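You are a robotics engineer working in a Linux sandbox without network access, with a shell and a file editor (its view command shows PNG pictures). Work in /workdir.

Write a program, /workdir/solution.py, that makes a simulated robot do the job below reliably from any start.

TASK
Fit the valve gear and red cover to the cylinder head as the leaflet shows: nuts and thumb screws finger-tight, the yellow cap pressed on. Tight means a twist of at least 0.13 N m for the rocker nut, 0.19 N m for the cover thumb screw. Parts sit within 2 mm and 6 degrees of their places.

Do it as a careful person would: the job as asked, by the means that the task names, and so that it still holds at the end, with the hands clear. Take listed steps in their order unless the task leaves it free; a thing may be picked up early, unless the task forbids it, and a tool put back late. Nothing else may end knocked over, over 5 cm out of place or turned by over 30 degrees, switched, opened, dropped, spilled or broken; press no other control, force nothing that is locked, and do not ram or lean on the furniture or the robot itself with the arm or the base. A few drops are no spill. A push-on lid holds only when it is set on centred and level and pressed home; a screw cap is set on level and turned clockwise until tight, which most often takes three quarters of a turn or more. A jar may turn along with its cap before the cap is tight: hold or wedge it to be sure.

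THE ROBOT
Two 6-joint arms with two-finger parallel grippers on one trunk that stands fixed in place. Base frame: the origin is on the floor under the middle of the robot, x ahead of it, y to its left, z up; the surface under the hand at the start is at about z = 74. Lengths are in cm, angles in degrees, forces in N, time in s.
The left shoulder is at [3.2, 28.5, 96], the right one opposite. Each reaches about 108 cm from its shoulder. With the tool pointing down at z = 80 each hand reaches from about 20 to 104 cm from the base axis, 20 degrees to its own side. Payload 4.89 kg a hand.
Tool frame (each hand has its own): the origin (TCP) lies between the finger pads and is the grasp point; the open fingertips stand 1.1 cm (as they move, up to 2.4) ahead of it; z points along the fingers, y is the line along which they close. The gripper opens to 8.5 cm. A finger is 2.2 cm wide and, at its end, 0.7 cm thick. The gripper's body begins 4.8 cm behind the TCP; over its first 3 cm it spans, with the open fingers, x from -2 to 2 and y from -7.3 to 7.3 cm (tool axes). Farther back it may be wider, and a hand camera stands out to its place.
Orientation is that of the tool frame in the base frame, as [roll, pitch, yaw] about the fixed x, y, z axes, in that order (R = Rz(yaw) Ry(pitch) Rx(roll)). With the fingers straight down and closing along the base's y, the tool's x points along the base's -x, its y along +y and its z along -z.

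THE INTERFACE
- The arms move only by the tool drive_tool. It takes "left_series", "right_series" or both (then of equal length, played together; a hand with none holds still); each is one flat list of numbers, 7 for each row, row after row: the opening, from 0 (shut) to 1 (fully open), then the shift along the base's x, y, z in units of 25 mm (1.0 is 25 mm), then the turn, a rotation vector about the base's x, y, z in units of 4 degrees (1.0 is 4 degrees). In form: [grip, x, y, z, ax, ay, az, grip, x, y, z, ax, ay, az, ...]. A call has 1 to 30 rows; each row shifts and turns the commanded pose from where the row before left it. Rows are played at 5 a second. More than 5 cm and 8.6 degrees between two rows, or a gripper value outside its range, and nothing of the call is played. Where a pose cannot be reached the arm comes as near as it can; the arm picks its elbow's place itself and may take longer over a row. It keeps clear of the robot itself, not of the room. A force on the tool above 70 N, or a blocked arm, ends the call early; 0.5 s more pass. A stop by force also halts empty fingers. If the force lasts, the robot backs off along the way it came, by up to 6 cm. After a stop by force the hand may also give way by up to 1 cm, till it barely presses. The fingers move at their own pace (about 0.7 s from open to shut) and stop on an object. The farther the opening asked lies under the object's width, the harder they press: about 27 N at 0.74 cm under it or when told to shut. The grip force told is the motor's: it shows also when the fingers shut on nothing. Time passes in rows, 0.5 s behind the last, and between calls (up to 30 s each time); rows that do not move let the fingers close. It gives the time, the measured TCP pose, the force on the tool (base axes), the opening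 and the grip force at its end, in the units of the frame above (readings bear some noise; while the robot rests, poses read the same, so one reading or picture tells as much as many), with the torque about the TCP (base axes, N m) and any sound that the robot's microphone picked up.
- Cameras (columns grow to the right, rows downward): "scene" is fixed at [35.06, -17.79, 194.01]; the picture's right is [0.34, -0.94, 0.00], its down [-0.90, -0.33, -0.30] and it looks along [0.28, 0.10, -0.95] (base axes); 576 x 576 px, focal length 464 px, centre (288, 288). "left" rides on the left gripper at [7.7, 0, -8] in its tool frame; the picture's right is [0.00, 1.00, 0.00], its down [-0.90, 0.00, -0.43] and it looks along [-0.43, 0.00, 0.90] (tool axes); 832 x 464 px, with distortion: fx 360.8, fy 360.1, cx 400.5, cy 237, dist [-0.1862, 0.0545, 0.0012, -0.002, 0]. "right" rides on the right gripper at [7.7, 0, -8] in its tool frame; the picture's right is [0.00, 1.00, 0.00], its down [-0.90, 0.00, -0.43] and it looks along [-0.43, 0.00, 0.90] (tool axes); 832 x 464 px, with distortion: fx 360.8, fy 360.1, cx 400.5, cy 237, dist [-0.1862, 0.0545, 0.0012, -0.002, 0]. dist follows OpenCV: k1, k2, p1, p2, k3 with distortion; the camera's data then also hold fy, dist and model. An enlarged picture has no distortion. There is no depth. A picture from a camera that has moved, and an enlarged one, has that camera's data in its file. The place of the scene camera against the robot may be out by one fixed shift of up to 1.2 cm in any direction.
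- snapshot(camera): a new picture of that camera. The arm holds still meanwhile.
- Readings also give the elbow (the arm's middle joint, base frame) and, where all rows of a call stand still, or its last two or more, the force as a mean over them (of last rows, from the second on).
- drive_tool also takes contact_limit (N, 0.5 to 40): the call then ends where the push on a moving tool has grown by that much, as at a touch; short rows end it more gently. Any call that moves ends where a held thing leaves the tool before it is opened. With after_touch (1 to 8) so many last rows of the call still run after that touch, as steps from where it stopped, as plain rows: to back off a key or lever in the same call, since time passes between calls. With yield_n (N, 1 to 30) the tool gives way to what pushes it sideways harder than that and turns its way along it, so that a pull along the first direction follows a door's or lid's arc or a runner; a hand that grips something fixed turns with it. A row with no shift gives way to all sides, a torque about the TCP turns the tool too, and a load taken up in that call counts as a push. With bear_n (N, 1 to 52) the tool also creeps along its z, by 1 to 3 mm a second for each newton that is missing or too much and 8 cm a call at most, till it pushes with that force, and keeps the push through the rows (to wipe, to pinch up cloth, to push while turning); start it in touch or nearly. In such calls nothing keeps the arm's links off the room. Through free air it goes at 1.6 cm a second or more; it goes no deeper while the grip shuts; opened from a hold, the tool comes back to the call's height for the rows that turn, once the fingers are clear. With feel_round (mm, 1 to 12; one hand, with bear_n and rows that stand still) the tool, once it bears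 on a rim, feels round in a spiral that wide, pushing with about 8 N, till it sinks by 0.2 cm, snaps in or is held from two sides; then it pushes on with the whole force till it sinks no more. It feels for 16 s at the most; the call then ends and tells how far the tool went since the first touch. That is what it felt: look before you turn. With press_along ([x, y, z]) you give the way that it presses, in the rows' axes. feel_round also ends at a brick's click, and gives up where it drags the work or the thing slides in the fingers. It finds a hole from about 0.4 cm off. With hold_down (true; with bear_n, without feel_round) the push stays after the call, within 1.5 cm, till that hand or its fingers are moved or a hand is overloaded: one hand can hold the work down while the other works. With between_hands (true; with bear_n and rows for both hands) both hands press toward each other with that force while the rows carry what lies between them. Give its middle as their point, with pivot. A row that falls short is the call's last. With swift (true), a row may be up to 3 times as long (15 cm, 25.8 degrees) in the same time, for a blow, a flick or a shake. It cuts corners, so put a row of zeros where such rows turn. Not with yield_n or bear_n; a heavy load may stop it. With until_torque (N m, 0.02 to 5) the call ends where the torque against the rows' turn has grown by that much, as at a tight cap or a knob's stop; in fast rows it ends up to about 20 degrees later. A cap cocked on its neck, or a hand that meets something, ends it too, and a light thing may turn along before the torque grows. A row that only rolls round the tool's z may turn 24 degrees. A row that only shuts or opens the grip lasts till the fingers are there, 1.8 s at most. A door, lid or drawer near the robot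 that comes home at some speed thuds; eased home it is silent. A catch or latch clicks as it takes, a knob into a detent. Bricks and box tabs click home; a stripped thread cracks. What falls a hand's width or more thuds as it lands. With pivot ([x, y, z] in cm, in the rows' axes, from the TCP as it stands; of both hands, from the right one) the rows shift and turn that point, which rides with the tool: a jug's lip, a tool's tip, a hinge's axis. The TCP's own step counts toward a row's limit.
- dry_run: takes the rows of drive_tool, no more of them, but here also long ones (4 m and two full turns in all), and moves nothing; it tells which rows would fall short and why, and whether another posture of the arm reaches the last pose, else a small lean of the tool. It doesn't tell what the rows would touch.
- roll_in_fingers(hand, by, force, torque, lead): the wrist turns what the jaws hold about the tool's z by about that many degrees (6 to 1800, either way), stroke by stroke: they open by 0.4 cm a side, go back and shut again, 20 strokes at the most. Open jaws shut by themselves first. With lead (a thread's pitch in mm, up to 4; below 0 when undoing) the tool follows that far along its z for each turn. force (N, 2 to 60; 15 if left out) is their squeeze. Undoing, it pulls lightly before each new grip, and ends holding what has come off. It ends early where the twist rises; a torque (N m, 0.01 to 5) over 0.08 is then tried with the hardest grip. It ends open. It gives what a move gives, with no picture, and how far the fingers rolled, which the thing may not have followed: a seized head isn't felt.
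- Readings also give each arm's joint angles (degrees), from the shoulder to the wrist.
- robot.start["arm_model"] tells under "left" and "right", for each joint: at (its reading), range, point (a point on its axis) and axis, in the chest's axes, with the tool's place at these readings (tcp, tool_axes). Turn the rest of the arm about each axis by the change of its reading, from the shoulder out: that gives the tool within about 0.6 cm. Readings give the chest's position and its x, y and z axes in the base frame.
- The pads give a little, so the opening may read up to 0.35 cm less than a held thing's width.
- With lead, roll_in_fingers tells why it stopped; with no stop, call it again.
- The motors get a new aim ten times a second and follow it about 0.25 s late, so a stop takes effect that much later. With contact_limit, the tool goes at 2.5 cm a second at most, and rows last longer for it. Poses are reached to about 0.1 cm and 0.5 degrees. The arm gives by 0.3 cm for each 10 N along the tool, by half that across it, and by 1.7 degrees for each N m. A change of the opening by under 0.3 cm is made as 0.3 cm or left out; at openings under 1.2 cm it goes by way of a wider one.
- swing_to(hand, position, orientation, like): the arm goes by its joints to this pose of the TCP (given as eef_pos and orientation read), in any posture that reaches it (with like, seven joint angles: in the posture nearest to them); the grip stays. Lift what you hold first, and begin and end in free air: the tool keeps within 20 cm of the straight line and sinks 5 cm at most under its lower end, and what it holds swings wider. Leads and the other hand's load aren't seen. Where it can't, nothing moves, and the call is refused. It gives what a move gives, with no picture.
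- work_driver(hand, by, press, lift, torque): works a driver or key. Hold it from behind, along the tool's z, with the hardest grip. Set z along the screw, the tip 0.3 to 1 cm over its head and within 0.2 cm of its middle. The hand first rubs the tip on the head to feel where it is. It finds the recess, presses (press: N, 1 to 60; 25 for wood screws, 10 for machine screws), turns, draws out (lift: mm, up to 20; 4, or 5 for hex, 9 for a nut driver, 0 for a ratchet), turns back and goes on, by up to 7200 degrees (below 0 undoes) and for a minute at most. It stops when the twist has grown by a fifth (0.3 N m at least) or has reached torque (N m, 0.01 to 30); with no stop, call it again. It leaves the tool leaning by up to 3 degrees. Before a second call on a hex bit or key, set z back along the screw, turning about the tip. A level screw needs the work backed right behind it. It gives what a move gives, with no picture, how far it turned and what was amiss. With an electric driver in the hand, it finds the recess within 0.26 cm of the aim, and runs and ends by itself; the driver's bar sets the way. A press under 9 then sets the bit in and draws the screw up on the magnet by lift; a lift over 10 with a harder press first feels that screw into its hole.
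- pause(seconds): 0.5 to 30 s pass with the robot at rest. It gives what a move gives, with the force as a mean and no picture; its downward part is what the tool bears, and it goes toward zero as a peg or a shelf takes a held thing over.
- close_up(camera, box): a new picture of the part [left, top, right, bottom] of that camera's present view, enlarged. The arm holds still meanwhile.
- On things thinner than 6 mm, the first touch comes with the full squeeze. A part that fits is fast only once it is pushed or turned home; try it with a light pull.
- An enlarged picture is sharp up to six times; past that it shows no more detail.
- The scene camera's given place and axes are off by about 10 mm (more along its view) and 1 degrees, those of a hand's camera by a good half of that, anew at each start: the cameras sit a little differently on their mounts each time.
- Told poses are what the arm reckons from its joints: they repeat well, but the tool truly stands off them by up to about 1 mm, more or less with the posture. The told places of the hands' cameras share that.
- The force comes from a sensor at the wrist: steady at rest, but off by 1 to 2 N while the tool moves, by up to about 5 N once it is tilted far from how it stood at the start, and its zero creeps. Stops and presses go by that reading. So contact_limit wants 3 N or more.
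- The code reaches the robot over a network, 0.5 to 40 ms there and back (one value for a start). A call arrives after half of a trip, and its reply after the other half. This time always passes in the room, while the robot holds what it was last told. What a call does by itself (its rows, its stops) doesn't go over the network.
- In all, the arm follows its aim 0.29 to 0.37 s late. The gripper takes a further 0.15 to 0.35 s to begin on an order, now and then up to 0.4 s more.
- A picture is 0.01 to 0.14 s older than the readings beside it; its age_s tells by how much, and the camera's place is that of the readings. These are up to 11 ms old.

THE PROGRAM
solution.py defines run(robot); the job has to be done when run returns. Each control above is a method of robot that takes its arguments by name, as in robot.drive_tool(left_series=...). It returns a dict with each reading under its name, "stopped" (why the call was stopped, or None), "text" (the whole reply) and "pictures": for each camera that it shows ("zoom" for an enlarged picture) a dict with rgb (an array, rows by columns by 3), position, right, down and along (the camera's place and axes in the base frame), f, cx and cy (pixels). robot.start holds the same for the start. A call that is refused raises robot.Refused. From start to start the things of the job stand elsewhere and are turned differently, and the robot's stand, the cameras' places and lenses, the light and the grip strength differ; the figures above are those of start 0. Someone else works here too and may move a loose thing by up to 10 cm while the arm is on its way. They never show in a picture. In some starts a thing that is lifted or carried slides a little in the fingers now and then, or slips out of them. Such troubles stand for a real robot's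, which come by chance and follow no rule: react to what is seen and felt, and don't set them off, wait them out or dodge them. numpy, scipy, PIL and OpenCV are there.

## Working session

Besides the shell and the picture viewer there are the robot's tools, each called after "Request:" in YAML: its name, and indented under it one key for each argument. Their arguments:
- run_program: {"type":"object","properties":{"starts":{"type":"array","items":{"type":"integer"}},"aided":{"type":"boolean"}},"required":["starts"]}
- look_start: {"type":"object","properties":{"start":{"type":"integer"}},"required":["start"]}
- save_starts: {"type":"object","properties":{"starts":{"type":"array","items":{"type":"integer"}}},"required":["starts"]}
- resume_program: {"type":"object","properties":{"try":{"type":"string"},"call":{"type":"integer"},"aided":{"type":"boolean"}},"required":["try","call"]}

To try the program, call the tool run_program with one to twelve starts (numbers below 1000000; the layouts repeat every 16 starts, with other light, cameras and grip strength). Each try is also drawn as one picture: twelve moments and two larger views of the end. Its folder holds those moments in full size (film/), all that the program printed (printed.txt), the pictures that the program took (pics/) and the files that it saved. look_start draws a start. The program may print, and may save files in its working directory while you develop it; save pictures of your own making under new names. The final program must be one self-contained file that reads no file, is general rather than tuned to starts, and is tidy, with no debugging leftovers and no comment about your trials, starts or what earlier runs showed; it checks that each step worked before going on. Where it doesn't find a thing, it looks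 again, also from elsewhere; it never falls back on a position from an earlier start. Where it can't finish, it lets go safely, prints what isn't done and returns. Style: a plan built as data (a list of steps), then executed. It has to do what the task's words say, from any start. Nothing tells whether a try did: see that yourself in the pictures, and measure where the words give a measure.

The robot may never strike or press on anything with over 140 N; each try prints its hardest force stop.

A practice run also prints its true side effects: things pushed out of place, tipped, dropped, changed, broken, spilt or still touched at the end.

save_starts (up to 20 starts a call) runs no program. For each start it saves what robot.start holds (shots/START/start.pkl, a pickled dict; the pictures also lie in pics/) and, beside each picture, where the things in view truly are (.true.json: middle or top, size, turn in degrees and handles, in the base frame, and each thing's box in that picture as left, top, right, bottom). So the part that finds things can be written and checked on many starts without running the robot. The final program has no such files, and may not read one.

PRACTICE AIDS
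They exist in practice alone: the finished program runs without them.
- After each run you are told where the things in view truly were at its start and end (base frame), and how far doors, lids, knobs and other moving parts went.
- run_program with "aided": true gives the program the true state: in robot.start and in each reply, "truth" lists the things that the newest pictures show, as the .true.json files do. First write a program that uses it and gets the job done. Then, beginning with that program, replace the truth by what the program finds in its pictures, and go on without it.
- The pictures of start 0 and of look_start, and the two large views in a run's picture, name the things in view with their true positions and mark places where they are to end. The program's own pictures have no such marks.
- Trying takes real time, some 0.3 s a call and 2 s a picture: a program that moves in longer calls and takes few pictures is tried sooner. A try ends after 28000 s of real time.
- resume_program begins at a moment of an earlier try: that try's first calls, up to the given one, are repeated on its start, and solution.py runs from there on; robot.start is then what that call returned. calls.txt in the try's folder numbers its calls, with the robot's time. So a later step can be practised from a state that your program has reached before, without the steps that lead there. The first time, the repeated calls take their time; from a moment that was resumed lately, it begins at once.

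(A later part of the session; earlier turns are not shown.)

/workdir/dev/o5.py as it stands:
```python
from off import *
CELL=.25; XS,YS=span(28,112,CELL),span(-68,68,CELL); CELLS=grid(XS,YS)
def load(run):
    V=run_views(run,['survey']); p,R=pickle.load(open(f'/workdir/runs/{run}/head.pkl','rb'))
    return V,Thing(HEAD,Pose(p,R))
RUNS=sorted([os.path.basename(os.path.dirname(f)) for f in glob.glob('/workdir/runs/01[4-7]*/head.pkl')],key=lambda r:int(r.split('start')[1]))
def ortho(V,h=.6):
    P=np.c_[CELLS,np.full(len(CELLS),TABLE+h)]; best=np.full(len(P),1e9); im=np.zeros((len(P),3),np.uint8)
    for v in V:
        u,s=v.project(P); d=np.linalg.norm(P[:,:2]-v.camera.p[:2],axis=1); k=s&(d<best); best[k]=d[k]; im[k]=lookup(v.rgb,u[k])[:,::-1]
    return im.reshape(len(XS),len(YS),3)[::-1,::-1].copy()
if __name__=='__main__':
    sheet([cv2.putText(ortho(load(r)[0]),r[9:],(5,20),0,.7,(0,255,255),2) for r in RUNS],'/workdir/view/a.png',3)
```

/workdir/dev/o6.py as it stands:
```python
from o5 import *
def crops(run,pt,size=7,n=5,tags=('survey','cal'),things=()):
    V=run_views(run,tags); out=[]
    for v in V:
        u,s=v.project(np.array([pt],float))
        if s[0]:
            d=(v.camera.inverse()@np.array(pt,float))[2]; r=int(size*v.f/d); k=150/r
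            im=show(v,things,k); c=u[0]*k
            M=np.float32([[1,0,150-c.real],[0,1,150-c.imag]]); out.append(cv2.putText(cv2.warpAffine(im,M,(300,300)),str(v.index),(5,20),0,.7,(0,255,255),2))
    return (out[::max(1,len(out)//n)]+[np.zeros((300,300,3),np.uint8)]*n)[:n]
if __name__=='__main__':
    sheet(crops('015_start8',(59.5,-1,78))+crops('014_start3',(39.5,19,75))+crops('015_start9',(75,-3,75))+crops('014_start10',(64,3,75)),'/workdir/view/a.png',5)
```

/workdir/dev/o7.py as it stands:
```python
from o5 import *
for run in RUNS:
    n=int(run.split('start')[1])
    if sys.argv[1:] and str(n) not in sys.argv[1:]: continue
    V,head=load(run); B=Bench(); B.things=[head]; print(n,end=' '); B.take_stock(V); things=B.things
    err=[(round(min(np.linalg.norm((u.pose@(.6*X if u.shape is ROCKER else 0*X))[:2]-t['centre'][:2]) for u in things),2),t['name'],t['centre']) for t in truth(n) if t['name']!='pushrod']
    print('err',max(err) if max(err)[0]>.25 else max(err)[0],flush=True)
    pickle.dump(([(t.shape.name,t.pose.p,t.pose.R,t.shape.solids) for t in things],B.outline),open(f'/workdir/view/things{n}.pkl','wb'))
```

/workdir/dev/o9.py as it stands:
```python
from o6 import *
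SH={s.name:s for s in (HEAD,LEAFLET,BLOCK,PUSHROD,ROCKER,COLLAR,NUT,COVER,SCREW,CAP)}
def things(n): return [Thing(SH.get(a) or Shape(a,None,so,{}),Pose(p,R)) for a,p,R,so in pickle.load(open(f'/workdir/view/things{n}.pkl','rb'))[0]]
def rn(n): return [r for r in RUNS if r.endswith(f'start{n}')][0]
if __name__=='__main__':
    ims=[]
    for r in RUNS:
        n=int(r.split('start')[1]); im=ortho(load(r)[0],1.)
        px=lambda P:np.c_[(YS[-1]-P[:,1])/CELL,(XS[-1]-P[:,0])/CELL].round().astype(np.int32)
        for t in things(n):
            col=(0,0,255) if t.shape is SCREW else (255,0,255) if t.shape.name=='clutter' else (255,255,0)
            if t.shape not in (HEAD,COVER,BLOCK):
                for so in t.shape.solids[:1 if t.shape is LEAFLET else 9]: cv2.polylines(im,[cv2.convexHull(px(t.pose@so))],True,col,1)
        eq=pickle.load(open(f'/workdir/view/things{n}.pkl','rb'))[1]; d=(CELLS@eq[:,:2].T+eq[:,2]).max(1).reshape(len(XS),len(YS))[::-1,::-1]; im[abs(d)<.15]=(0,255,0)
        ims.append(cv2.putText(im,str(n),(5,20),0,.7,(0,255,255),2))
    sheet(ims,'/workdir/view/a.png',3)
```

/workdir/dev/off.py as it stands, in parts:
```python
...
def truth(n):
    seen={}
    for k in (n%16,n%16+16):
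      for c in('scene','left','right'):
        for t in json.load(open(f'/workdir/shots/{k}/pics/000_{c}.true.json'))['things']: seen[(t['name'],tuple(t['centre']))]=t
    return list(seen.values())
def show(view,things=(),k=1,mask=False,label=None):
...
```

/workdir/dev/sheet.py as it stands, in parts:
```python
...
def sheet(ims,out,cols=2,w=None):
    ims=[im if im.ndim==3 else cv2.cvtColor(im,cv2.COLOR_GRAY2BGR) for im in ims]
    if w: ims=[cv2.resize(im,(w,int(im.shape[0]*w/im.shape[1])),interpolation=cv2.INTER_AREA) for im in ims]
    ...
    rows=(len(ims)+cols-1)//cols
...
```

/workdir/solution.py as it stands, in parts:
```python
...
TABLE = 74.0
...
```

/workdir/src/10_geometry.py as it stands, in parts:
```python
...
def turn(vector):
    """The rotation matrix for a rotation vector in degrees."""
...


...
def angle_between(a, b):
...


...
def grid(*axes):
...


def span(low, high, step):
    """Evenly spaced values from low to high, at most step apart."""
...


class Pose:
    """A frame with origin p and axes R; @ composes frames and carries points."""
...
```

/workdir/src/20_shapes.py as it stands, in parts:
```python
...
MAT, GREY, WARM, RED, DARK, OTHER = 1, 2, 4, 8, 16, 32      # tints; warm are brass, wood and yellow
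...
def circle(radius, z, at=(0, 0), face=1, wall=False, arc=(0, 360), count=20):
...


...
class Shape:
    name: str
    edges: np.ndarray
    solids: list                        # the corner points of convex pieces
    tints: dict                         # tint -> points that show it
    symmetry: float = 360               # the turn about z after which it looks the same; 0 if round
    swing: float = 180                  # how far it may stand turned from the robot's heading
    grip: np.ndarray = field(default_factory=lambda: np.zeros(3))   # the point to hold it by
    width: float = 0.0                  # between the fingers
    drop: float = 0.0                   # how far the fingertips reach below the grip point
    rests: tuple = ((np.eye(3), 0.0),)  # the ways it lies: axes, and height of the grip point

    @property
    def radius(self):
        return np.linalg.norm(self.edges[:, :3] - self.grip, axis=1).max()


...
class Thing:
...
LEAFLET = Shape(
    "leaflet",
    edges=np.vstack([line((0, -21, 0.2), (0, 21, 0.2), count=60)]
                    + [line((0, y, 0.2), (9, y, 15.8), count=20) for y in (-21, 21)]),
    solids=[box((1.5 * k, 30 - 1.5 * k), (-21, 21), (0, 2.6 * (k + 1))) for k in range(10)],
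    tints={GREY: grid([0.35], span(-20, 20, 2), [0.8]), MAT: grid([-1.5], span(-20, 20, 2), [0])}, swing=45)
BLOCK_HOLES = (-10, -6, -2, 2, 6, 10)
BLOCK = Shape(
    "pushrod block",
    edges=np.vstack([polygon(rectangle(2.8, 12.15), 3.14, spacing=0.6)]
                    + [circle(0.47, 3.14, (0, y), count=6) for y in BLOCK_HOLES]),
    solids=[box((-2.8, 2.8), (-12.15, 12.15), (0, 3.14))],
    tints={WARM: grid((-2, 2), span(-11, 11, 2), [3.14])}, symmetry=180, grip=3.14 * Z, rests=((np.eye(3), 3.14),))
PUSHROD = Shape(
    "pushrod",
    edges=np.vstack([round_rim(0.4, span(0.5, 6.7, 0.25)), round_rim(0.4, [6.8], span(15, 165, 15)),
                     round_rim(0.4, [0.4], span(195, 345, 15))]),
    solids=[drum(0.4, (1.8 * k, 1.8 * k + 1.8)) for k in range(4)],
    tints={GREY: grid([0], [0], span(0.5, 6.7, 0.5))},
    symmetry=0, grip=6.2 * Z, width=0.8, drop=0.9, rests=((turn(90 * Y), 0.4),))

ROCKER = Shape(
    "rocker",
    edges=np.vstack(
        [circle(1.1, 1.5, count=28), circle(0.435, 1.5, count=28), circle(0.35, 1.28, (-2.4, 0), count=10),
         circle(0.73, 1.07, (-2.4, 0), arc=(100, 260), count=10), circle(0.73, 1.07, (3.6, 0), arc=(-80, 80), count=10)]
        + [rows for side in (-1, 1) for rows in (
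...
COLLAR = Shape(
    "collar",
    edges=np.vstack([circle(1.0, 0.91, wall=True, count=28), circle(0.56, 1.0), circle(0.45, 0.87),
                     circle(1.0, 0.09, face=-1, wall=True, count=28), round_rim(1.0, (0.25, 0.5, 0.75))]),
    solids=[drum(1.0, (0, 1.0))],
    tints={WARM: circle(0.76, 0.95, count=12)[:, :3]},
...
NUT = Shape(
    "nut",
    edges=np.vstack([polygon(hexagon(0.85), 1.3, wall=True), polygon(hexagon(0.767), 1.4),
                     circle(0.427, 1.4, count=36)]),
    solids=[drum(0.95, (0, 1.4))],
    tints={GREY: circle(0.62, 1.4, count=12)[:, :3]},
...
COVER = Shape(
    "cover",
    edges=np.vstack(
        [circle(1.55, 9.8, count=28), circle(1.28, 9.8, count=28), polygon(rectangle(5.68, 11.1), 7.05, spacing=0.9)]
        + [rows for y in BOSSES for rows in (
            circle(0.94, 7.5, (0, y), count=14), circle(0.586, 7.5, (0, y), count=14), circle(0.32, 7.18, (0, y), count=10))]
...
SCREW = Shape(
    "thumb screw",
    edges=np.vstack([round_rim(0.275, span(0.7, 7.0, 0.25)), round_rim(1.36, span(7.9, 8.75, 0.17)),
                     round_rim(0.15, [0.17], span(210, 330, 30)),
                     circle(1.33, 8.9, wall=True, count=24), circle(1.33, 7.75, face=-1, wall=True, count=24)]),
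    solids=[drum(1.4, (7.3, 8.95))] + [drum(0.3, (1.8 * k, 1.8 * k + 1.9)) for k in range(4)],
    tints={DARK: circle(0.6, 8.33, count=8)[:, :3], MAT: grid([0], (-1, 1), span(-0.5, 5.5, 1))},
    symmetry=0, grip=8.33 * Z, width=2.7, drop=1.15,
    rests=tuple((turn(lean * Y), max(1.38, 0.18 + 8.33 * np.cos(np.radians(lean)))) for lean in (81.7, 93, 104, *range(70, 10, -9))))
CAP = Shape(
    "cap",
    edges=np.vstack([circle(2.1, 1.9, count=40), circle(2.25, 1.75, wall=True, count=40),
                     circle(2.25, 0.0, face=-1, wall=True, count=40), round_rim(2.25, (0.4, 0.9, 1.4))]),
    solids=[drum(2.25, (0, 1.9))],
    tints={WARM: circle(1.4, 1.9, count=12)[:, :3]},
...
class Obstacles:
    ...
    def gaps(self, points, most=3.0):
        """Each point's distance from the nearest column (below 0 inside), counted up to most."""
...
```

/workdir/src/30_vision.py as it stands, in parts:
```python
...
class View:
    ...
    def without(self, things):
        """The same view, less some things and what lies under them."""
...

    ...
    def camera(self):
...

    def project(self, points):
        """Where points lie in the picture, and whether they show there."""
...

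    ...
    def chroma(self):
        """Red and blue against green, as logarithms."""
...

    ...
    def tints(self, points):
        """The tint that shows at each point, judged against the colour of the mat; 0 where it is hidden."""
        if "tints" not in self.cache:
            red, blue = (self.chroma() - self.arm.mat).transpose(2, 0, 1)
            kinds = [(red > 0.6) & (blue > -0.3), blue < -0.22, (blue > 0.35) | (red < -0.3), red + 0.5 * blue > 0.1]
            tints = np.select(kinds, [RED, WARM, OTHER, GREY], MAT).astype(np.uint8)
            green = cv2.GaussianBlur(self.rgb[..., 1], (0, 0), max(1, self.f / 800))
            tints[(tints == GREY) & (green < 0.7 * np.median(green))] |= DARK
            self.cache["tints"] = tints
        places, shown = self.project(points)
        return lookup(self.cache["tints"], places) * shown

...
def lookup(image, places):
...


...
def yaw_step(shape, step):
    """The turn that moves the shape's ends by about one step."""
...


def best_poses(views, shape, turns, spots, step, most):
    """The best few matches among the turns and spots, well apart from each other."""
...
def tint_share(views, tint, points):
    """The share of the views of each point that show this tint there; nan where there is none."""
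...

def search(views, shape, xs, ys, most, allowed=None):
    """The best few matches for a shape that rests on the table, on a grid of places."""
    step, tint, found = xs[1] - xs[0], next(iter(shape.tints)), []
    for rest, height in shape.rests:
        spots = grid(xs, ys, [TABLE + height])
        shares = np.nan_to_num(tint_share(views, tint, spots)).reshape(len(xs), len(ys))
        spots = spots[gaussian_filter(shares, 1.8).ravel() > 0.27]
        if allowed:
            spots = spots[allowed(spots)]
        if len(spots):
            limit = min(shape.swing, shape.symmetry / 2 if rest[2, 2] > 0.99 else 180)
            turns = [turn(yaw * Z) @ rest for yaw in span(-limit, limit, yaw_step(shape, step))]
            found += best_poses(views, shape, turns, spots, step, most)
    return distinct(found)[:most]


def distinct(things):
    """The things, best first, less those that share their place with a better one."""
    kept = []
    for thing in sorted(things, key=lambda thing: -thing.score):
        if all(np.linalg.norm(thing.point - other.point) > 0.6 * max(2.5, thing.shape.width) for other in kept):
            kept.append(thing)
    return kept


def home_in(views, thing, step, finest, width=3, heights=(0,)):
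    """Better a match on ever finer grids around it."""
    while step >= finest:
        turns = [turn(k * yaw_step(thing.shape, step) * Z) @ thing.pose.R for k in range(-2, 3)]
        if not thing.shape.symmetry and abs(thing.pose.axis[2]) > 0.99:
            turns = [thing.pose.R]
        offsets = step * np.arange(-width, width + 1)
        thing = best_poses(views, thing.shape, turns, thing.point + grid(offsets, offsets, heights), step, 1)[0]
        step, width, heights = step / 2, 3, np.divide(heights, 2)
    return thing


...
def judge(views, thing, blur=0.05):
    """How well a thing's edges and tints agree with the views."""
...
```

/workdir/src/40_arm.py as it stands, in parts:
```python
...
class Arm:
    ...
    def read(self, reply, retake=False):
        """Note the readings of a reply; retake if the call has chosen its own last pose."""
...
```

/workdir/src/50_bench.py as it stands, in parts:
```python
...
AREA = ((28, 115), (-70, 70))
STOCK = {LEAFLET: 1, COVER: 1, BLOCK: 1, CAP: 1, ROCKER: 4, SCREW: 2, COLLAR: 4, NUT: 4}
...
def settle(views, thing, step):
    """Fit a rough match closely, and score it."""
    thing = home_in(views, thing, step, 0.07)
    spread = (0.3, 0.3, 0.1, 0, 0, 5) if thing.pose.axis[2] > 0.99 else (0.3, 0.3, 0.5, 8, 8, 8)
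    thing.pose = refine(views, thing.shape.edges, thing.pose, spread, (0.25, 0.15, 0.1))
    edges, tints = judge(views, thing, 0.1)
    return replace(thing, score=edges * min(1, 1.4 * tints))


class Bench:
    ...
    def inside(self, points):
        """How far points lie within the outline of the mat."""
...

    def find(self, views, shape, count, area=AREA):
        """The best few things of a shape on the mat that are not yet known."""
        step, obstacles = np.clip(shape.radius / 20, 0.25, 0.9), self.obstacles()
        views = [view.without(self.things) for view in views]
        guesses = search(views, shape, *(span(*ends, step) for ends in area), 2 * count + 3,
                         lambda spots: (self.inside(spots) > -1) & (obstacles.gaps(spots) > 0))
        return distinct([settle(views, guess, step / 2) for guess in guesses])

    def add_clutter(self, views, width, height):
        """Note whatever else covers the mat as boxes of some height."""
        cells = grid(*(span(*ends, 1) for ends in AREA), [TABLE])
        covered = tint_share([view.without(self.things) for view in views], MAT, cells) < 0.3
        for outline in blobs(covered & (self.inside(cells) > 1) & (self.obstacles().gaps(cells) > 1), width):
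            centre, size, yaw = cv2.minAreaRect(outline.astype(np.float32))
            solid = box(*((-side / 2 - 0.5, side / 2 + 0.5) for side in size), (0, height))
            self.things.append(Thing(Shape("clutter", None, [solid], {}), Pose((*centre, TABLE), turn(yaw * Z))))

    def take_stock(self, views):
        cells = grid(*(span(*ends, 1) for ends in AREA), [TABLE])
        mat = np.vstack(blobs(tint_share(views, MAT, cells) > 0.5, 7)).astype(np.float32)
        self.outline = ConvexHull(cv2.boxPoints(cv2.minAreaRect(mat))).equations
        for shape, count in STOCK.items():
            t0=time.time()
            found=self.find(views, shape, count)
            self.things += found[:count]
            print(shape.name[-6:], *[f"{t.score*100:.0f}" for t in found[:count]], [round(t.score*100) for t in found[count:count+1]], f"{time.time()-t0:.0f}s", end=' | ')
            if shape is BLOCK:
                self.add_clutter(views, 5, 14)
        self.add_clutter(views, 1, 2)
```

```bash
cd /workdir/dev; cat > o10.py <<'E'
from o9 import *
np.set_printoptions(linewidth=250)
for n in (0,3,4,5,13,14):
    V,head=load(rn(n)); T=things(n); b=[t for t in T if t.shape is BLOCK][0]
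    out=[]
    for v in V:
        c=None
        for name,P in [('blk',b.pose@BLOCK.tints[WARM])]+[('col',np.array(t['centre'])+circle(.76,.45,count=12)[:,:3]) for t in truth(n) if 'collar' in t['name']]+[('nut',np.array(t['centre'])+circle(.62,.7,count=12)[:,:3]) for t in truth(n) if 'nut' in t['name']]+[('rock',t.pose@ROCKER.tints[GREY]) for t in T if t.shape is ROCKER]:
            u,s=v.project(P)
            if s.mean()>.6:
                if c is None: c=v.chroma()-v.arm.mat
                out.append((name,*np.median(lookup(c,u[s]),0),np.median(lookup(v.rgb[...,1],u[s]))))
    for name in('blk','col','nut','rock'):
        a=np.array([o[1:] for o in out if o[0]==name]); a=a[np.argsort(-a[:,1] if name in('blk','col') else a[:,1])][:7]
        print(n,name,' '.join(f"({x:.2f},{y:.2f},{z:.0f})" for x,y,z in a))
E
python o10.py
```

```text
0 blk (0.37,-0.18,176) (0.37,-0.19,190) (0.40,-0.25,170) (0.40,-0.25,192) (0.40,-0.28,122)
0 col (0.18,-0.01,255) (0.18,-0.02,255) (0.18,-0.02,255) (0.18,-0.02,255) (0.16,-0.03,223) (0.18,-0.03,255) (0.16,-0.03,232)
0 nut (0.15,0.01,223) (0.15,0.01,232) (0.17,0.06,87) (0.18,0.06,108) (0.17,0.08,112) (0.17,0.08,141) (0.15,0.08,107)
0 rock (0.17,0.00,255) (0.18,0.00,255) (0.17,0.00,255) (0.17,0.01,251) (0.18,0.01,255) (0.18,0.01,254) (0.15,0.02,250)
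3 blk (0.37,-0.19,134) (0.37,-0.19,154)
3 col (0.10,0.11,255) (0.11,0.11,255) (0.14,0.10,240) (0.14,0.10,239) (0.14,0.09,239) (0.22,-0.65,234) (0.25,-0.67,228)
3 nut (0.29,0.11,110) (0.16,0.12,167) (0.16,0.12,194) (0.17,0.12,164) (0.16,0.13,205) (0.13,0.13,253) (0.12,0.13,255)
3 rock (0.12,0.13,254) (0.10,0.15,255) (0.10,0.15,255) (0.10,0.15,254) (0.15,0.15,96) (0.11,0.15,250) (0.15,0.16,122)
4 blk (0.37,-0.16,132) (0.39,-0.19,110) (0.38,-0.23,149) (0.39,-0.25,167)
4 col (0.17,0.04,255) (0.17,0.03,248) (0.17,0.03,248) (0.16,0.03,255) (0.16,0.02,255) (0.16,0.01,255) (0.17,-0.01,247)
4 nut (0.15,0.06,250) (0.16,0.06,255) (0.16,0.07,255) (0.15,0.07,251) (0.16,0.08,252) (0.17,0.08,118) (0.16,0.10,126)
4 rock (0.15,0.04,255) (0.16,0.04,255) (0.15,0.06,248) (0.16,0.06,255) (0.13,0.13,232) (0.15,0.13,101) (0.13,0.14,223)
5 blk (0.36,-0.20,144) (0.36,-0.21,157) (0.39,-0.27,149)
5 col (0.10,0.06,226) (0.11,0.06,226) (0.10,0.05,246) (0.08,0.04,253) (0.12,0.02,239) (0.13,-0.03,170) (0.26,-0.52,176)
5 nut (0.09,0.08,251) (0.13,0.08,128) (0.09,0.09,250) (0.08,0.09,245) (0.09,0.09,228) (0.13,0.10,162) (0.11,0.10,95)
5 rock (0.08,0.09,227) (0.08,0.09,245) (0.08,0.09,248) (0.08,0.10,252) (0.14,0.14,98) (0.12,0.14,234) (0.14,0.14,114)
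13 blk (0.39,-0.20,124) (0.38,-0.21,132) (0.39,-0.22,153) (0.41,-0.26,113) (0.41,-0.27,112) (0.40,-0.28,140)
13 col (0.16,-0.02,255) (0.19,-0.03,210) (0.19,-0.03,206) (0.18,-0.04,228) (0.18,-0.06,238) (0.18,-0.06,210) (0.20,-0.14,210)
13 nut (0.16,0.01,254) (0.16,0.02,255) (0.15,0.02,254) (0.18,0.06,90) (0.16,0.07,80) (0.17,0.08,112) (0.17,0.08,162)
13 rock (0.17,0.00,211) (0.17,0.01,212) (0.15,0.02,254) (0.14,0.07,241) (0.15,0.08,193) (0.15,0.11,128) (0.14,0.13,168)
14 blk (0.34,-0.16,169) (0.33,-0.16,148) (0.37,-0.23,158) (0.37,-0.24,162)
14 col (0.09,0.07,255) (0.10,0.06,255) (0.13,-0.27,224) (0.17,-0.51,216) (0.40,-0.71,112) (0.31,-0.72,198) (0.27,-0.74,210)
14 nut (0.16,0.07,118) (0.15,0.08,120) (0.15,0.09,137) (0.16,0.09,146) (0.16,0.09,148) (0.09,0.10,254) (0.15,0.10,141)
14 rock (0.09,0.09,255) (0.09,0.10,255) (0.09,0.10,255) (0.10,0.10,216) (0.10,0.11,216) (0.14,0.13,75) (0.14,0.13,102)
```

```bash
cd /workdir; python - <<'E'
p='src/30_vision.py'; s=open(p).read()
s=s.replace("blue < -0.22, (blue","red - blue > 0.38, (blue")
s=s.replace("|= DARK\n","|= DARK\n            tints[(tints == GREY) & (green > 205)] |= WARM          # glaring brass looks white\n")
a=s.index("def search("); b=s.index("def distinct(")
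s=s[:a]+'''def search(views, shape, rest, area, step, most, allowed=None):
    """The best few matches for a shape that lies in one way somewhere in an area of the table."""
    (axes, height), (xs, ys) = rest, (span(*ends, step) for ends in area)
    spots = grid(xs, ys, [TABLE + height])
    shares = np.nan_to_num(tint_share(views, next(iter(shape.tints)), spots)).reshape(len(xs), len(ys))
    spots = spots[gaussian_filter(shares, 1.8).ravel() > 0.27]
    if allowed:
        spots = spots[allowed(spots)]
    limit = min(shape.swing, shape.symmetry / 2 if abs(axes[2, 2]) > 0.99 else 180)
    turns = [turn(yaw * Z) @ axes for yaw in span(-limit, limit, yaw_step(shape, step))]
    return best_poses(views, shape, turns, spots, step, most) if len(spots) else []


'''+s[s.index("def home_in("):]
open(p,'w').write(s)
p='src/20_shapes.py'; s=open(p).read()
s=s.replace('''    grip: np.ndarray = field''','''    fair: float = 0.8                   # how well its edges match when it is seen as usual
    grip: np.ndarray = field''')
s=s.replace("symmetry=0, grip=8.33 * Z,","symmetry=0, fair=0.58, grip=8.33 * Z,").replace("symmetry=0, grip=6.2 * Z,","symmetry=0, fair=0.5, grip=6.2 * Z,")
open(p,'w').write(s)
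p='src/50_bench.py'; s=open(p).read()
s=s.replace('''    edges, tints = judge(views, thing, 0.1)
    return replace(thing, score=edges * min(1, 1.4 * tints))
''','''    return replace(thing, score=likeness(views, thing))


def likeness(views, thing):
    """About 1 for a thing that is there, under 0.6 for one that is not."""
    edges, tints = judge(views, thing, 0.1)
    return edges / thing.shape.fair * min(1, 1.6 * tints)
''')
a=s.index("    def find("); b=s.index("    def add_clutter")
s=s[:a]+'''    def lacking(self, shape):
        return STOCK[shape] - sum(thing.shape is shape for thing in self.things)

    def discover(self, views, shapes, area=AREA):
        """Add the lacking things of these shapes that the views show, trying their usual rests first."""
        for rank in range(max(len(shape.rests) for shape in shapes)):
            obstacles, bare, guesses = self.obstacles(), [view.without(self.things) for view in views], []
            for shape in shapes:
                if self.lacking(shape) and rank < len(shape.rests):
                    step = np.clip(shape.radius / 18, 0.25, 0.9)
                    guesses += [settle(bare, guess, step / 2) for guess in search(
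                        bare, shape, shape.rests[rank], area, step, 2 * self.lacking(shape) + 3,
                        lambda spots: (self.inside(spots) > -1) & (obstacles.gaps(spots) > 0))]
            for guess in sorted(guesses, key=lambda thing: -thing.score):
                if guess.score > 0.65 and self.lacking(guess.shape) and likeness(bare, guess) > 0.6:
                    self.things.append(guess)
                    bare = [view.without([guess]) for view in bare]
            print([(g.shape.name[-4:],rank,round(g.score*100)) for g in sorted(guesses,key=lambda t:-t.score) if g not in self.things][:2], end=' ')

'''+s[b:]
a=s.index("        for shape, count in STOCK.items():")
s=s[:a]+'''        for shape in (LEAFLET, COVER, BLOCK):
            self.discover(views, [shape])
        self.add_clutter(views, 5, 14)
        self.discover(views, [CAP, ROCKER, SCREW, COLLAR, NUT])
        self.add_clutter(views, 1, 2)


'''
s=s.replace("            print([(g","            if len(shapes)>1 and guesses: print([(g")
open(p,'w').write(s)
p='dev/o7.py'; s=open(p).read()
s=s.replace("B.take_stock(V); things=B.things","t0=time.time(); B.take_stock(V); things=B.things; print('\\n  ',*[sh.name[-4:]+':'+','.join(str(round(100*t.score)) for t in things if t.shape is sh) for sh in STOCK],round(time.time()-t0),end='s ')")
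open(p,'w').write(s)
E
cd dev; export OMP_NUM_THREADS=1 OPENBLAS_NUM_THREADS=1; (timeout 550 python o7.py 0 1 2 3 4 5 7 > /tmp/a.txt 2>&1 &  timeout 550 python o7.py 8 9 10 12 13 14 15 > /tmp/b.txt 2>&1; wait); cat /tmp/a.txt /tmp/b.txt
```

```text
0 [('cap', 0, 116), ('cap', 0, 116)] 
   flet:123 over:109 lock:107 cap:116 cker:107,103,102,93 crew:113,109 llar:111,108,105,105 nut:104,101,100,99 32s err 0.16
1 [('cap', 0, 110), ('cap', 0, 100)] 
   flet:116 over:110 lock:102 cap:113 cker:103,101,100,83 crew:102,95 llar:101,100,97,96 nut:104,98,98,94 32s err 0.2
2 [('cap', 0, 116), ('cap', 0, 116)] 
   flet:122 over:109 lock:106 cap:116 cker:97,95,91,85 crew:101,91 llar:108,107,105,104 nut:106,104,101,95 32s err 0.13
3 [('cap', 0, 118), ('cap', 0, 117)] [('crew', 1, 72), ('crew', 1, 61)] 
   flet:123 over:114 lock:110 cap:119 cker:110,107,101,90 crew:96,101 llar:111,109,107,106 nut:111,107,106,106 38s err 0.1
4 [('cap', 0, 114), ('cap', 0, 114)] 
   flet:122 over:110 lock:108 cap:114 cker:107,106,101,98 crew:100,82 llar:110,108,106,104 nut:106,104,101,99 35s err 0.1
5 [('nut', 0, 102), ('cap', 0, 99)] 
   flet:116 over:103 lock:95 cap:104 cker:107,107,87,85 crew:94,81 llar:113,108,95,86 nut:107,88,87,75 35s err 0.16
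7 [('cap', 0, 116), ('cap', 0, 116)] 
   flet:123 over:111 lock:110 cap:117 cker:106,100,97,93 crew:115,83 llar:109,108,108,102 nut:110,110,102,101 33s err 0.15
8 [('cap', 0, 113), ('cap', 0, 113)] [('crew', 1, 36), ('crew', 1, 33)] [('crew', 2, 37), ('crew', 2, 33)] [('crew', 3, 45), ('crew', 3, 41)] [('crew', 4, 37), ('crew', 4, 30)] [('crew', 5, 24), ('crew', 5, 19)] [('crew', 6, 38), ('crew', 6, 33)] [('crew', 7, 64), ('crew', 7, 63)] [('crew', 8, 63), ('crew', 8, 21)] 
   flet:123 over:108 lock:108 cap:113 cker:105,105,102,98 crew:102,72 llar:110,110,106,99 nut:106,106,100,96 50s err 0.12
9 [('crew', 0, 108), ('cap', 0, 108)] 
   flet:118 over:113 lock:104 cap:108 cker:100,97,92,89 crew:109,88 llar:107,100,99,97 nut:102,94,92,84 31s err 0.12
10 [('cap', 0, 116), ('cap', 0, 116)] 
   flet:123 over:108 lock:104 cap:116 cker:109,101,90,81 crew:100,86 llar:108,106,105,100 nut:111,103,100,100 31s err 0.11
12 [('cap', 0, 114), ('cap', 0, 114)] 
   flet:123 over:110 lock:106 cap:114 cker:109,104,101,94 crew:107,102 llar:108,107,107,107 nut:107,106,104,104 33s err 0.1
13 [('cap', 0, 111), ('cap', 0, 111)] 
   flet:118 over:108 lock:98 cap:115 cker:105,100,97,76 crew:97,87 llar:106,103,98,91 nut:100,100,98,95 37s err 0.1
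14 [('cap', 0, 94), ('cap', 0, 82)] 
   flet:123 over:108 lock:108 cap:109 cker:103,102,95,90 crew:103,92 llar:110,110,108,106 nut:109,108,104,104 32s err 0.16
15 [('cap', 0, 113), ('cap', 0, 113)] 
   flet:122 over:103 lock:100 cap:114 cker:105,102,96,95 crew:96,75 llar:103,103,96,91 nut:106,102,100,99 33s err 0.15
```

```bash
cd /workdir/dev; cat > o11.py <<'E'
from o9 import *
ims=[]
for n in (3,8,15,5,4,7,9,10):
    for t in things(n):
        if t.shape is SCREW:
            ims+=crops(rn(n),t.pose@(4.5*Z),6,2,('survey',),[t]); print(n,t.point,round(angle_between(t.pose.axis,Z)))
sheet(ims,'/workdir/view/a.png',8,220)
for r in RUNS:
    n=int(r.split('start')[1]); V,_=load(r); b=[t for t in things(n) if t.shape is BLOCK][0]
    print(n,[round(100*judge(V,Thing(PUSHROD,b.pose@Pose((0,y,.6))),.1)[0]) for y in BLOCK_HOLES],end='; ')
E
python o11.py
```

```text
3 [44.91 30.34 75.46] 79
3 [37.25 20.93 75.41] 93
8 [56.33 35.45 75.51] 81
8 [61.21 -2.34 81.71] 24
15 [49.37 22.31 75.22] 83
15 [77.63 -6.21 75.42] 83
5 [67.2  -9.85 75.38] 84
5 [57.89 20.85 75.48] 81
4 [46.7  21.2  75.39] 80
4 [86.52 36.15 75.33] 80
7 [66.75 -9.22 75.35] 83
7 [112.62 -23.45  75.3 ] 82
9 [75.74  1.16 75.39] 80
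9 [90.23 33.88 75.17] 82
10 [64.94  6.03 75.38] 82
10 [92.95 24.93 75.44] 80
0 [4, 7, 36, 38, 38, 31]; 1 [7, 8, 38, 39, 37, 33]; 2 [8, 8, 33, 39, 36, 33]; 3 [17, 11, 33, 36, 29, 35]; 4 [11, 12, 47, 48, 47, 39]; 5 [10, 6, 36, 36, 40, 40]; 7 [9, 6, 31, 42, 41, 37]; 8 [5, 10, 33, 39, 42, 33]; 9 [9, 7, 33, 37, 41, 36]; 10 [5, 5, 32, 31, 34, 34]; 12 [5, 3, 24, 24, 29, 30]; 13 [4, 4, 33, 33, 33, 39]; 14 [9, 11, 34, 39, 45, 42]; 15 [9, 10, 37, 38, 33, 29]; 
```

View /workdir/view/a.png

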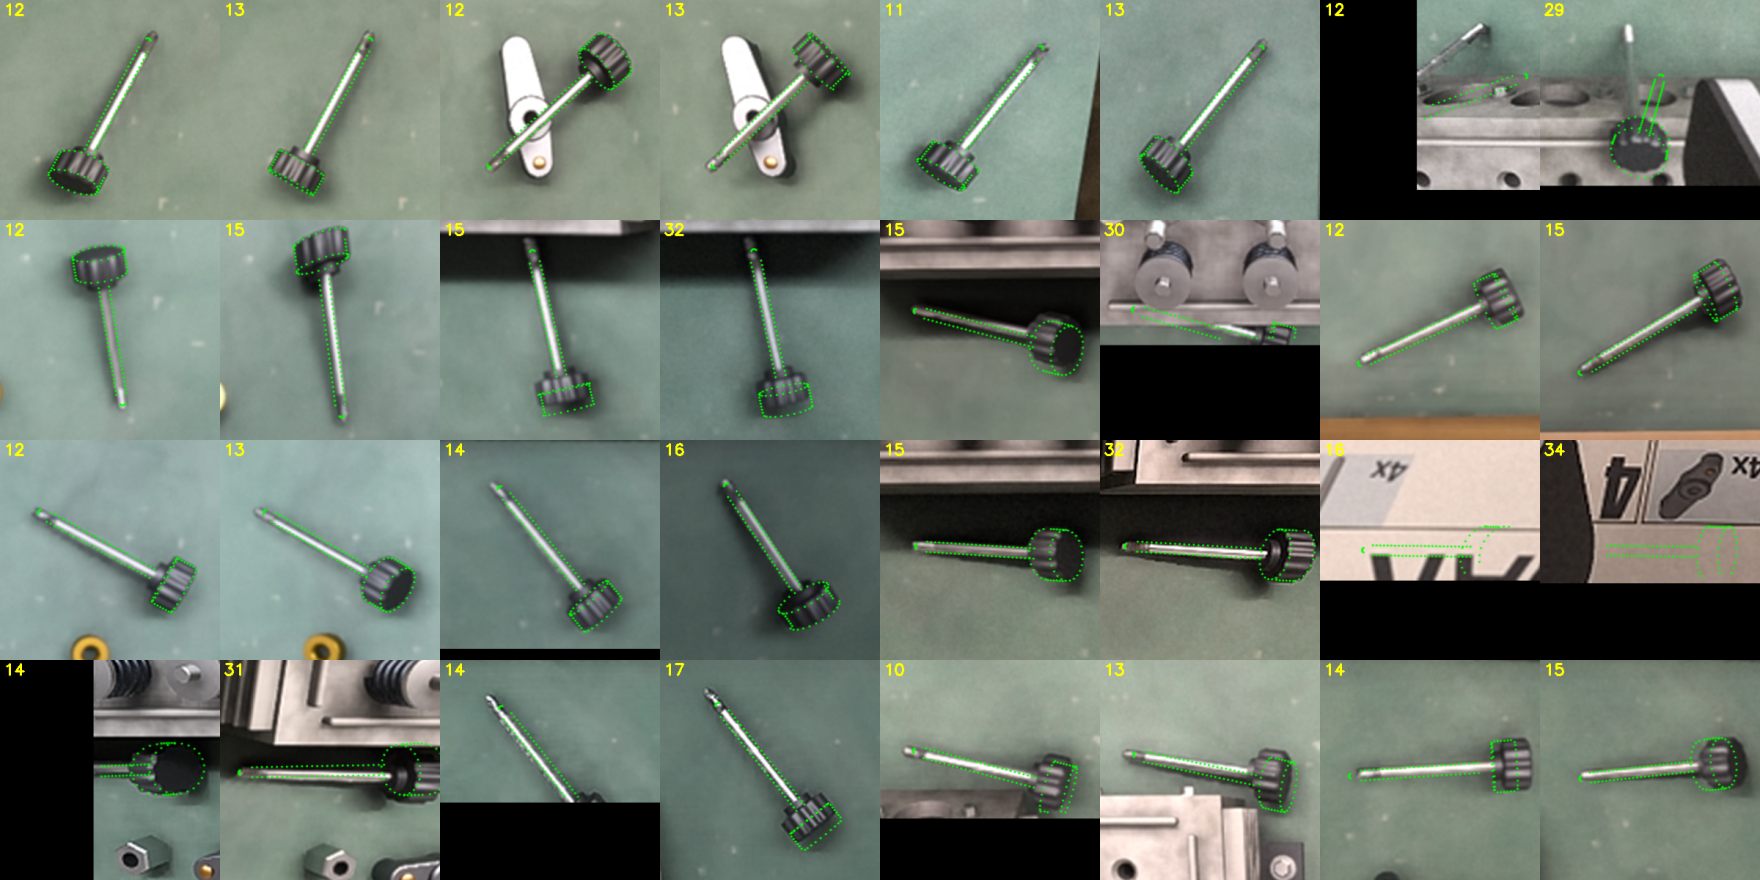

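```bash
cd /workdir/dev; cat > o12.py <<'E'
from o9 import *
ims=[]
for n,idx in ((7,(18,34)),(5,(16,33))):
    T=things(n); L=[t for t in T if t.shape is LEAFLET]; print(L[0].pose.p,L[0].pose.yaw)
    V=load(rn(n))[0]; print([v.index for v in V])
    for v in (V[4],V[10]): ims.append(show(v.without(L),L,mask=True)); print(v.camera.p)
sheet(ims,'/workdir/view/a.png',2,700)
E
python o12.py
```

```text
[77.52 -8.41 74.27] -1.5261681248232786
[12, 13, 14, 15, 16, 17, 30, 31, 32, 33, 34, 35]
[ 75.73  11.89 115.19]
[ 75.54 -12.29 115.11]
[82.59 -8.81 74.18] 14.2660292930023
[12, 13, 14, 15, 16, 17, 30, 31, 32, 33, 34, 35]
[ 75.48  11.69 115.1 ]
[ 75.3  -12.13 115.1 ]
```

View /workdir/view/a.png

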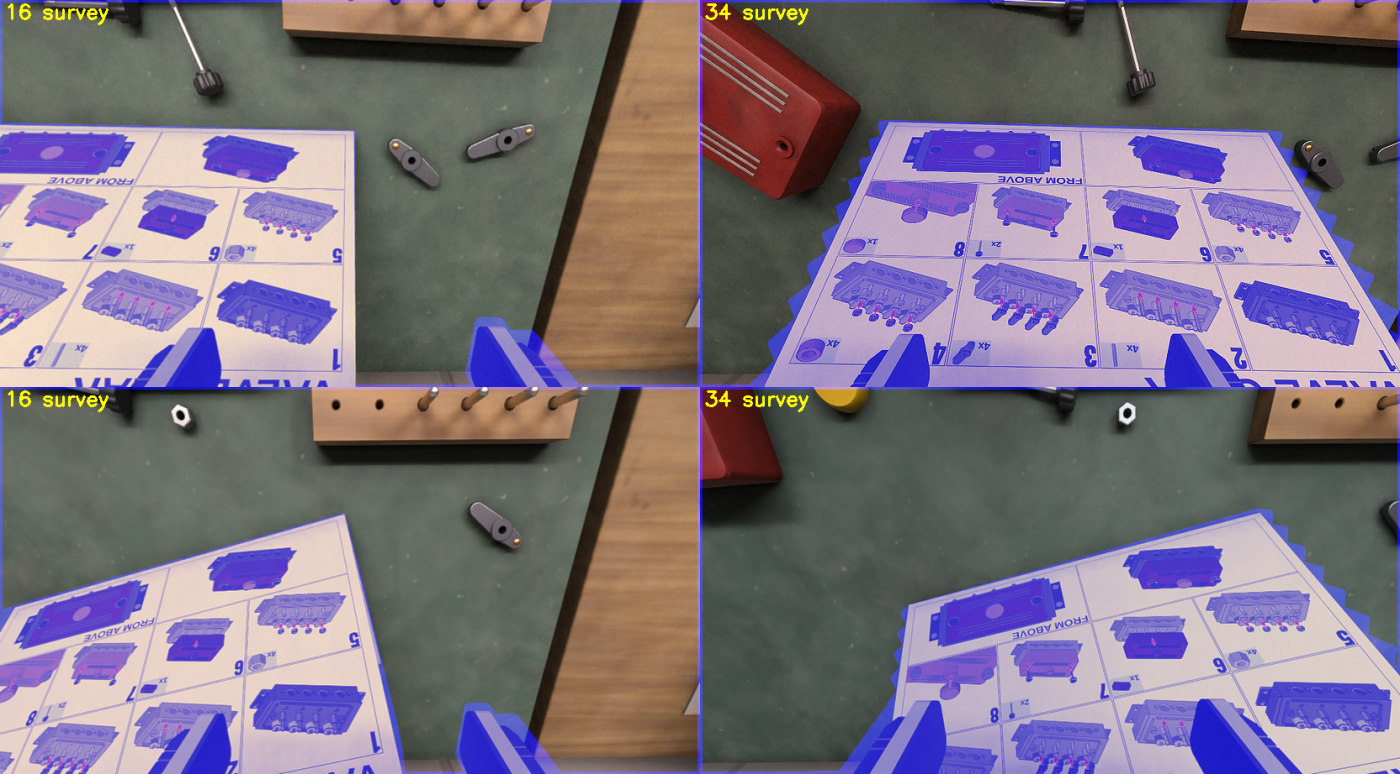

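```bash
cd /workdir; cat dev/e7.py | head -30; echo ------; cat dev/e8.py; echo -----; tail -25 runs/009_start2/printed.txt | cut -c1-420; ls runs/007_start2; tail -30 runs/007_start2/printed.txt | cut -c1-400
```

```text
def run(robot):
    L=Arm(robot,'left'); R=Arm(robot,'right')
    H=np.array([66.97,1.99,79.76])
    L.move([60,24,106],-90); L.move([67,26,96],(-90,-45,0))
    # cover
    R.move([66,-35.15,100],-39.5); R.jaw(5); R.move([66,-35.15,83.9]); R.say('at neck'); R.jaw(0); R.say('grip'); R.zoom_at(R.p-[0,0,2],16,'cover')
    R.move([66,-35.15,98]); R.say('lifted'); R.zoom_at(R.p-[0,0,2],16,'cover')
    R.move([H[0],H[1],98],40); R.say(); R.zoom_at(R.p-[0,0,2],16,'cover'); L.zoom_at(H+[0,5,6],20,'side')
    down(R,9.5,step=.4); L.zoom_at(H+[0,5,3],16,'side'); R.jaw(5); R.say('open'); R.move(R.p+[0,0,10]); R.zoom_at(H+[0,0,7],18,'cover')
    R.move([50,-8,104],0); R.move([52,0,97],(10,-35,0))
    R.move([50,-25,104],0)
    # screw
    tip=np.array([57.2,7.75,74.18]); u=np.array([-7.96,-.58,1.17]); u/=np.linalg.norm(u); knob=tip+8.33*u
    a=(-176,30,0); z=tool(*a)[:,2]
    L.move([60,24,104],-90); L.move(knob-1.5*z+[0,0,22],a); L.jaw(4.2); L.move(knob-7*z); L.zoom_at(knob-4*u,11,'screw')
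    L.move(knob-1.5*z); L.say(); L.jaw(0); L.say('screw grip'); L.zoom_at(knob-4*u,11,'screw')
    L.move(L.p+[0,0,24]); 
    b=(-90,30-81.7,0); z=tool(*b)[:,2]; hole=H+[0,9.6,7.5]
    L.move([58,15,101],(-90,0,0)); L.move(hole+[0,0,9.33]-1.5*z,b); L.say('over hole'); L.zoom_at(hole+[0,0,4],12,'screw')
    R.move([48,8,101],(0,-40,0)); R.zoom_at(hole+[0,0,4],13,'side')
    down(L,8.5,step=.25); R.zoom_at(hole+[0,0,2],8,'side')
    L.jaw(4); L.move(L.p-5*z); R.zoom_at(hole+[0,0,2],8,'side')
    L.move([hole[0],hole[1],99],0); L.zoom_at(hole+[0,0,2],6,'screw')
    save()
------
def things(rep):
    t=rep.get('truth'); 
    if isinstance(t,dict): t=t.get('things',t)
    return t or []
def run(robot):
    L=Arm(robot,'left'); R=Arm(robot,'right')
    L.move([45,50,115],0); R.move([45,-50,115],0)
    T=things(robot.snapshot(camera='scene'))
    rods=[np.array(t['centre']) for t in T if t['name']=='pushrod']
    def blockd(c):
        if not rods: return 99
        ys=[r[1] for r in rods]; dx=max(0,abs(c[0]-np.mean([r[0] for r in rods]))-3.5); dy=max(0,c[1]-max(ys)-2.5,min(ys)-10.5-c[1]); return np.hypot(dx,dy)
    cov=[np.array(t['centre']) for t in T if t['name']=='rocker cover']
    todo=[]
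    for t in T:
        c=np.array(t['centre'])
        if c[0]>88: continue
        if t['name'] in('pushrod','rocker cover') or ((abs(c[1])>27 or c[0]<48) and blockd(c)>4 and all(np.linalg.norm(c-k)>19 for k in cov)): todo.append(t)
    def see(A,t,near):
        rep=robot.snapshot(camera=A.side); 
        c=[x for x in things(rep) if x['name']==t['name']]
        return min(c,key=lambda x:np.linalg.norm(np.array(x['centre'])-near)) if c else None
    def rel(A,x):
        if x is None: return None
        return np.r_[A.R.T@(np.array(x['centre'])-A.p),(x['yaw']-A.a[0]+180)%360-180,x['tilt']].round(1)
    for t in todo[:9]:
        c=np.array(t['centre']); A=L if c[1]>0 else R; n=t['name']
        (R if A is L else L).move([45,-50 if A is L else 50,115],0)
        yaw={'pushrod':0,'rocker cover':0,'pivot collar':0,'rocker arm':(t['yaw']+180)%180-90,'rocker nut':(t['yaw']+60)%60-30}[n]
        for k in range(2):
            A.move([c[0],c[1],92 if k else 100],yaw); x=see(A,t,c)
            if x is None: print(n,'not seen');break
            d=np.array(x['centre'])-c
            if np.linalg.norm(d)>.2: print('MOVED',n,'stage',k,'t',A.rep['time_s'],d,x['yaw']-t['yaw'])
            c=np.array(x['centre']); t=x
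        if x is None: continue
        yaw={'pushrod':0,'rocker cover':0,'pivot collar':0,'rocker arm':(t['yaw']+180)%180-90,'rocker nut':(t['yaw']+60)%60-30}[n]
        g=c.copy(); g[2]={'pushrod':82.3,'rocker cover':83.9}.get(n,76.6)
        if n=='rocker arm': g[:2]-=.6*np.array([np.cos(np.radians(t['yaw']+90)),np.sin(np.radians(t['yaw']+90))])
        A.move([g[0],g[1],92],yaw); A.jaw({'pushrod':2.6,'rocker cover':5}.get(n,3.6)); A.move(g+[0,0,2]); A.move(g,contact_limit=8)
        x=see(A,t,c)
        if x is not None and np.linalg.norm(np.array(x['centre'])-c)>.2: print('MOVED late',n,np.array(x['centre'])-c); A.move([g[0],g[1],95]); continue
        A.jaw(0); r0=rel(A,see(A,t,A.p)); out=[n,A.w]
        for i,(P,y) in enumerate([([g[0],g[1],97],yaw),([g[0]-12,g[1]-15*np.sign(g[1]),97],yaw+40*np.sign(-yaw+.1)),([g[0],g[1],97],yaw)]):
            rep=A.move(P,y); r=rel(A,see(A,t,A.p))
            if rep['stopped'] or r is None or r0 is None or abs(r-r0)[:3].max()>.15 or abs(r-r0)[3:].max()>1.5:
                print('CHANGE',n,'leg',i,'t',rep['time_s'],'z',A.p[2],'w',A.w,r0,'->',r,rep['stopped']); A.zoom_at(A.p+A.R@[0,0,1.5],8,'chg'); r0=r
                if A.w<.3 or rep['stopped']: 
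                    robot.pause(seconds=2); x=see(A,t,A.p*[1,1,0]+[0,0,75]); print('   now',x and (x['centre'],x['tilt'])); break
        A.move(g+[0,0,5.5]); A.move(g+[0,0,1.5],contact_limit=8); 
        if not A.rep['stopped']: A.move(g,contact_limit=8)
        A.jaw(A.w+1.2 if A.w>.3 else 3); A.move([g[0],g[1],97]); print('done',n,round(A.rep['time_s']))
    save()
-----
 t=8.5 p=[ 55.03 -12.14 107.97] a=[ 90.  -55.    0.1] F=[-0.2  1.   0.1] M=[-0.07 -0.05 -0.07] w=8.51 ff=0.0 stop=None
 t=11.2 p=[ 55.03  12.01 100.02] a=[ 0.  0. -0.] F=[-0.3  0.5 -0.2] M=[-0.07 -0.04  0.  ] w=2.51 ff=0.0 stop=None
 t=16.4 p=[ 55.04  12.01 100.03] a=[89.9  0.   0.1] F=[-0.5  0.3 -0.2] M=[-0.05 -0.06 -0.01] w=8.51 ff=0.1 stop=None
 t=17.9 p=[ 55.04  12.01 100.03] a=[89.9  0.   0.1] F=[-0.6  0.3  0.1] M=[-0.04 -0.08  0.  ] w=3.99 ff=0.0 stop=None
 t=19.2 p=[ 55.03  12.   100.03] a=[89.9  0.   0.1] F=[-0.4  0.4 -0.1] M=[-0.06 -0.05 -0.01] w=2.51 ff=0.0 stop=None
 t=20.8 p=[ 55.04  12.01 100.03] a=[89.9  0.   0.1] F=[-0.8  0.3 -0.2] M=[-0.04 -0.1  -0.01] w=0.0 ff=24.2 stop=None
calls.txt
film
film.png
log.pkl
pics
printed.txt
solution.py
rz+.1 [62.29  2.21 95.79] [0.5 0.  1. ] [24.4, 29.4, 0.0, 79.9, 108.9, 90.9, 24.9] 45.2
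rz+.1 [62.29  2.21 95.79] [1. 0. 1.] [24.4, 29.4, 0.0, 79.9, 108.8, 90.9, 25.4] 46.0
rz+.1 [62.29  2.21 95.79] [1. 0. 1.] [24.4, 29.4, 0.0, 79.9, 108.8, 90.9, 25.4] 46.9
x+.33 [62.57  2.19 95.78] [1. 0. 1.] [24.3, 29.8, 0.0, 79.3, 108.6, 90.9, 25.3] 47.8
x+.33 [62.98  2.19 95.68] [1.  0.1 1. ] [24.2, 30.3, 0.0, 78.7, 108.5, 90.9, 25.2] 48.7
x+.33 [63.3   2.19 95.74] [1. 0. 1.] [24.0, 30.6, 0.0, 78.1, 108.2, 90.9, 25.1] 49.5
x+.33 [63.61  2.17 95.72] [1. 0. 1.] [23.9, 30.9, 0.0, 77.6, 108.0, 90.9, 25.0] 50.4
x+.33 [63.9   2.18 95.74] [1. 0. 1.] [23.8, 31.3, 0.0, 77.0, 107.8, 90.9, 24.9] 51.2
y+.25 [63.92  2.4  95.73] [1. 0. 1.] [23.7, 31.1, 0.0, 77.3, 108.0, 90.9, 24.7] 52.1
y+.25 [63.93  2.71 95.74] [1. 0. 1.] [23.4, 30.9, 0.0, 77.7, 108.1, 90.9, 24.5] 53.0
y+.25 [63.93  2.92 95.75] [1. 0. 1.] [23.3, 30.7, 0.0, 77.9, 108.2, 90.9, 24.3] 53.8
y+.25 [63.92  3.24 95.72] [1. 0. 1.] [23.0, 30.5, 0.0, 78.3, 108.3, 90.9, 24.1] 54.7
y+.25 [63.93  3.4  95.75] [1. 0. 1.] [22.9, 30.3, 0.0, 78.5, 108.4, 90.9, 23.9] 55.6
cl z-.25 [63.93  3.43 95.44] [1. 0. 1.] [22.9, 30.5, 0.0, 78.8, 108.8, 90.9, 23.9] 56.4
cl z-.25 [63.96  3.42 95.23] [1. 0. 1.] [22.9, 30.6, 0.0, 78.9, 109.1, 90.9, 23.9] 57.3
cl z-.25 [63.94  3.42 94.98] [1. 0. 1.] [22.9, 30.7, 0.0, 79.2, 109.4, 90.9, 23.9] 58.2
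cl z-.25 [63.94  3.42 94.76] [1. 0. 1.] [22.9, 30.8, 0.0, 79.3, 109.6, 90.9, 23.9] 59.0
cl z-.25 [63.93  3.43 94.44] [1. 0. 1.] [22.9, 30.9, 0.0, 79.6, 110.1, 90.9, 23.9] 59.9
cl x.03 [63.93  3.43 94.44] [1. 0. 1.] [22.9, 30.9, 0.0, 79.6, 110.1, 90.9, 23.9] 60.8
cl x.03 [63.98  3.43 94.43] [1. 0. 1.] [22.9, 31.0, 0.0, 79.4, 110.0, 90.9, 23.9] 61.6
cl x.03 [63.98  3.43 94.44] [1. 0. 1.] [22.9, 31.0, 0.0, 79.4, 110.0, 90.9, 23.9] 62.5
cl x.03 [63.98  3.43 94.44] [1. 0. 1.] [22.9, 31.0, 0.0, 79.4, 110.0, 90.9, 23.9] 63.4
cl x.03 [64.11  3.42 94.46] [1. 0. 1.] [22.8, 31.1, 0.0, 79.3, 109.9, 90.9, 23.9] 64.2
cl x.03 [64.11  3.42 94.46] [1. 0. 1.] [22.8, 31.1, 0.0, 79.3, 109.9, 90.9, 23.9] 65.1
yl x.03 [64.11  3.42 94.46] [1. 0. 1.] [22.8, 31.1, 0.0, 79.3, 109.9, 90.9, 23.9] 66.0
yl x.03 [64.19  3.42 94.46] [1. 0. 1.] [22.8, 31.2, 0.0, 79.1, 109.9, 90.9, 23.8] 66.8
yl x.03 [64.18  3.41 94.47] [1. 0. 1.] [22.8, 31.2, 0.0, 79.1, 109.9, 90.9, 23.8] 67.7
yl x.03 [64.18  3.41 94.47] [1. 0. 1.] [22.8, 31.2, 0.0, 79.1, 109.9, 90.9, 23.8] 68.6
yl x.03 [64.28  3.42 94.46] [1. 0. 1.] [22.8, 31.3, 0.0, 78.9, 109.8, 90.9, 23.8] 69.4
yl x.03 [64.27  3.41 94.46] [1. 0. 1.] [22.8, 31.3, 0.0, 79.0, 109.8, 90.9, 23.8] 70.3
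```

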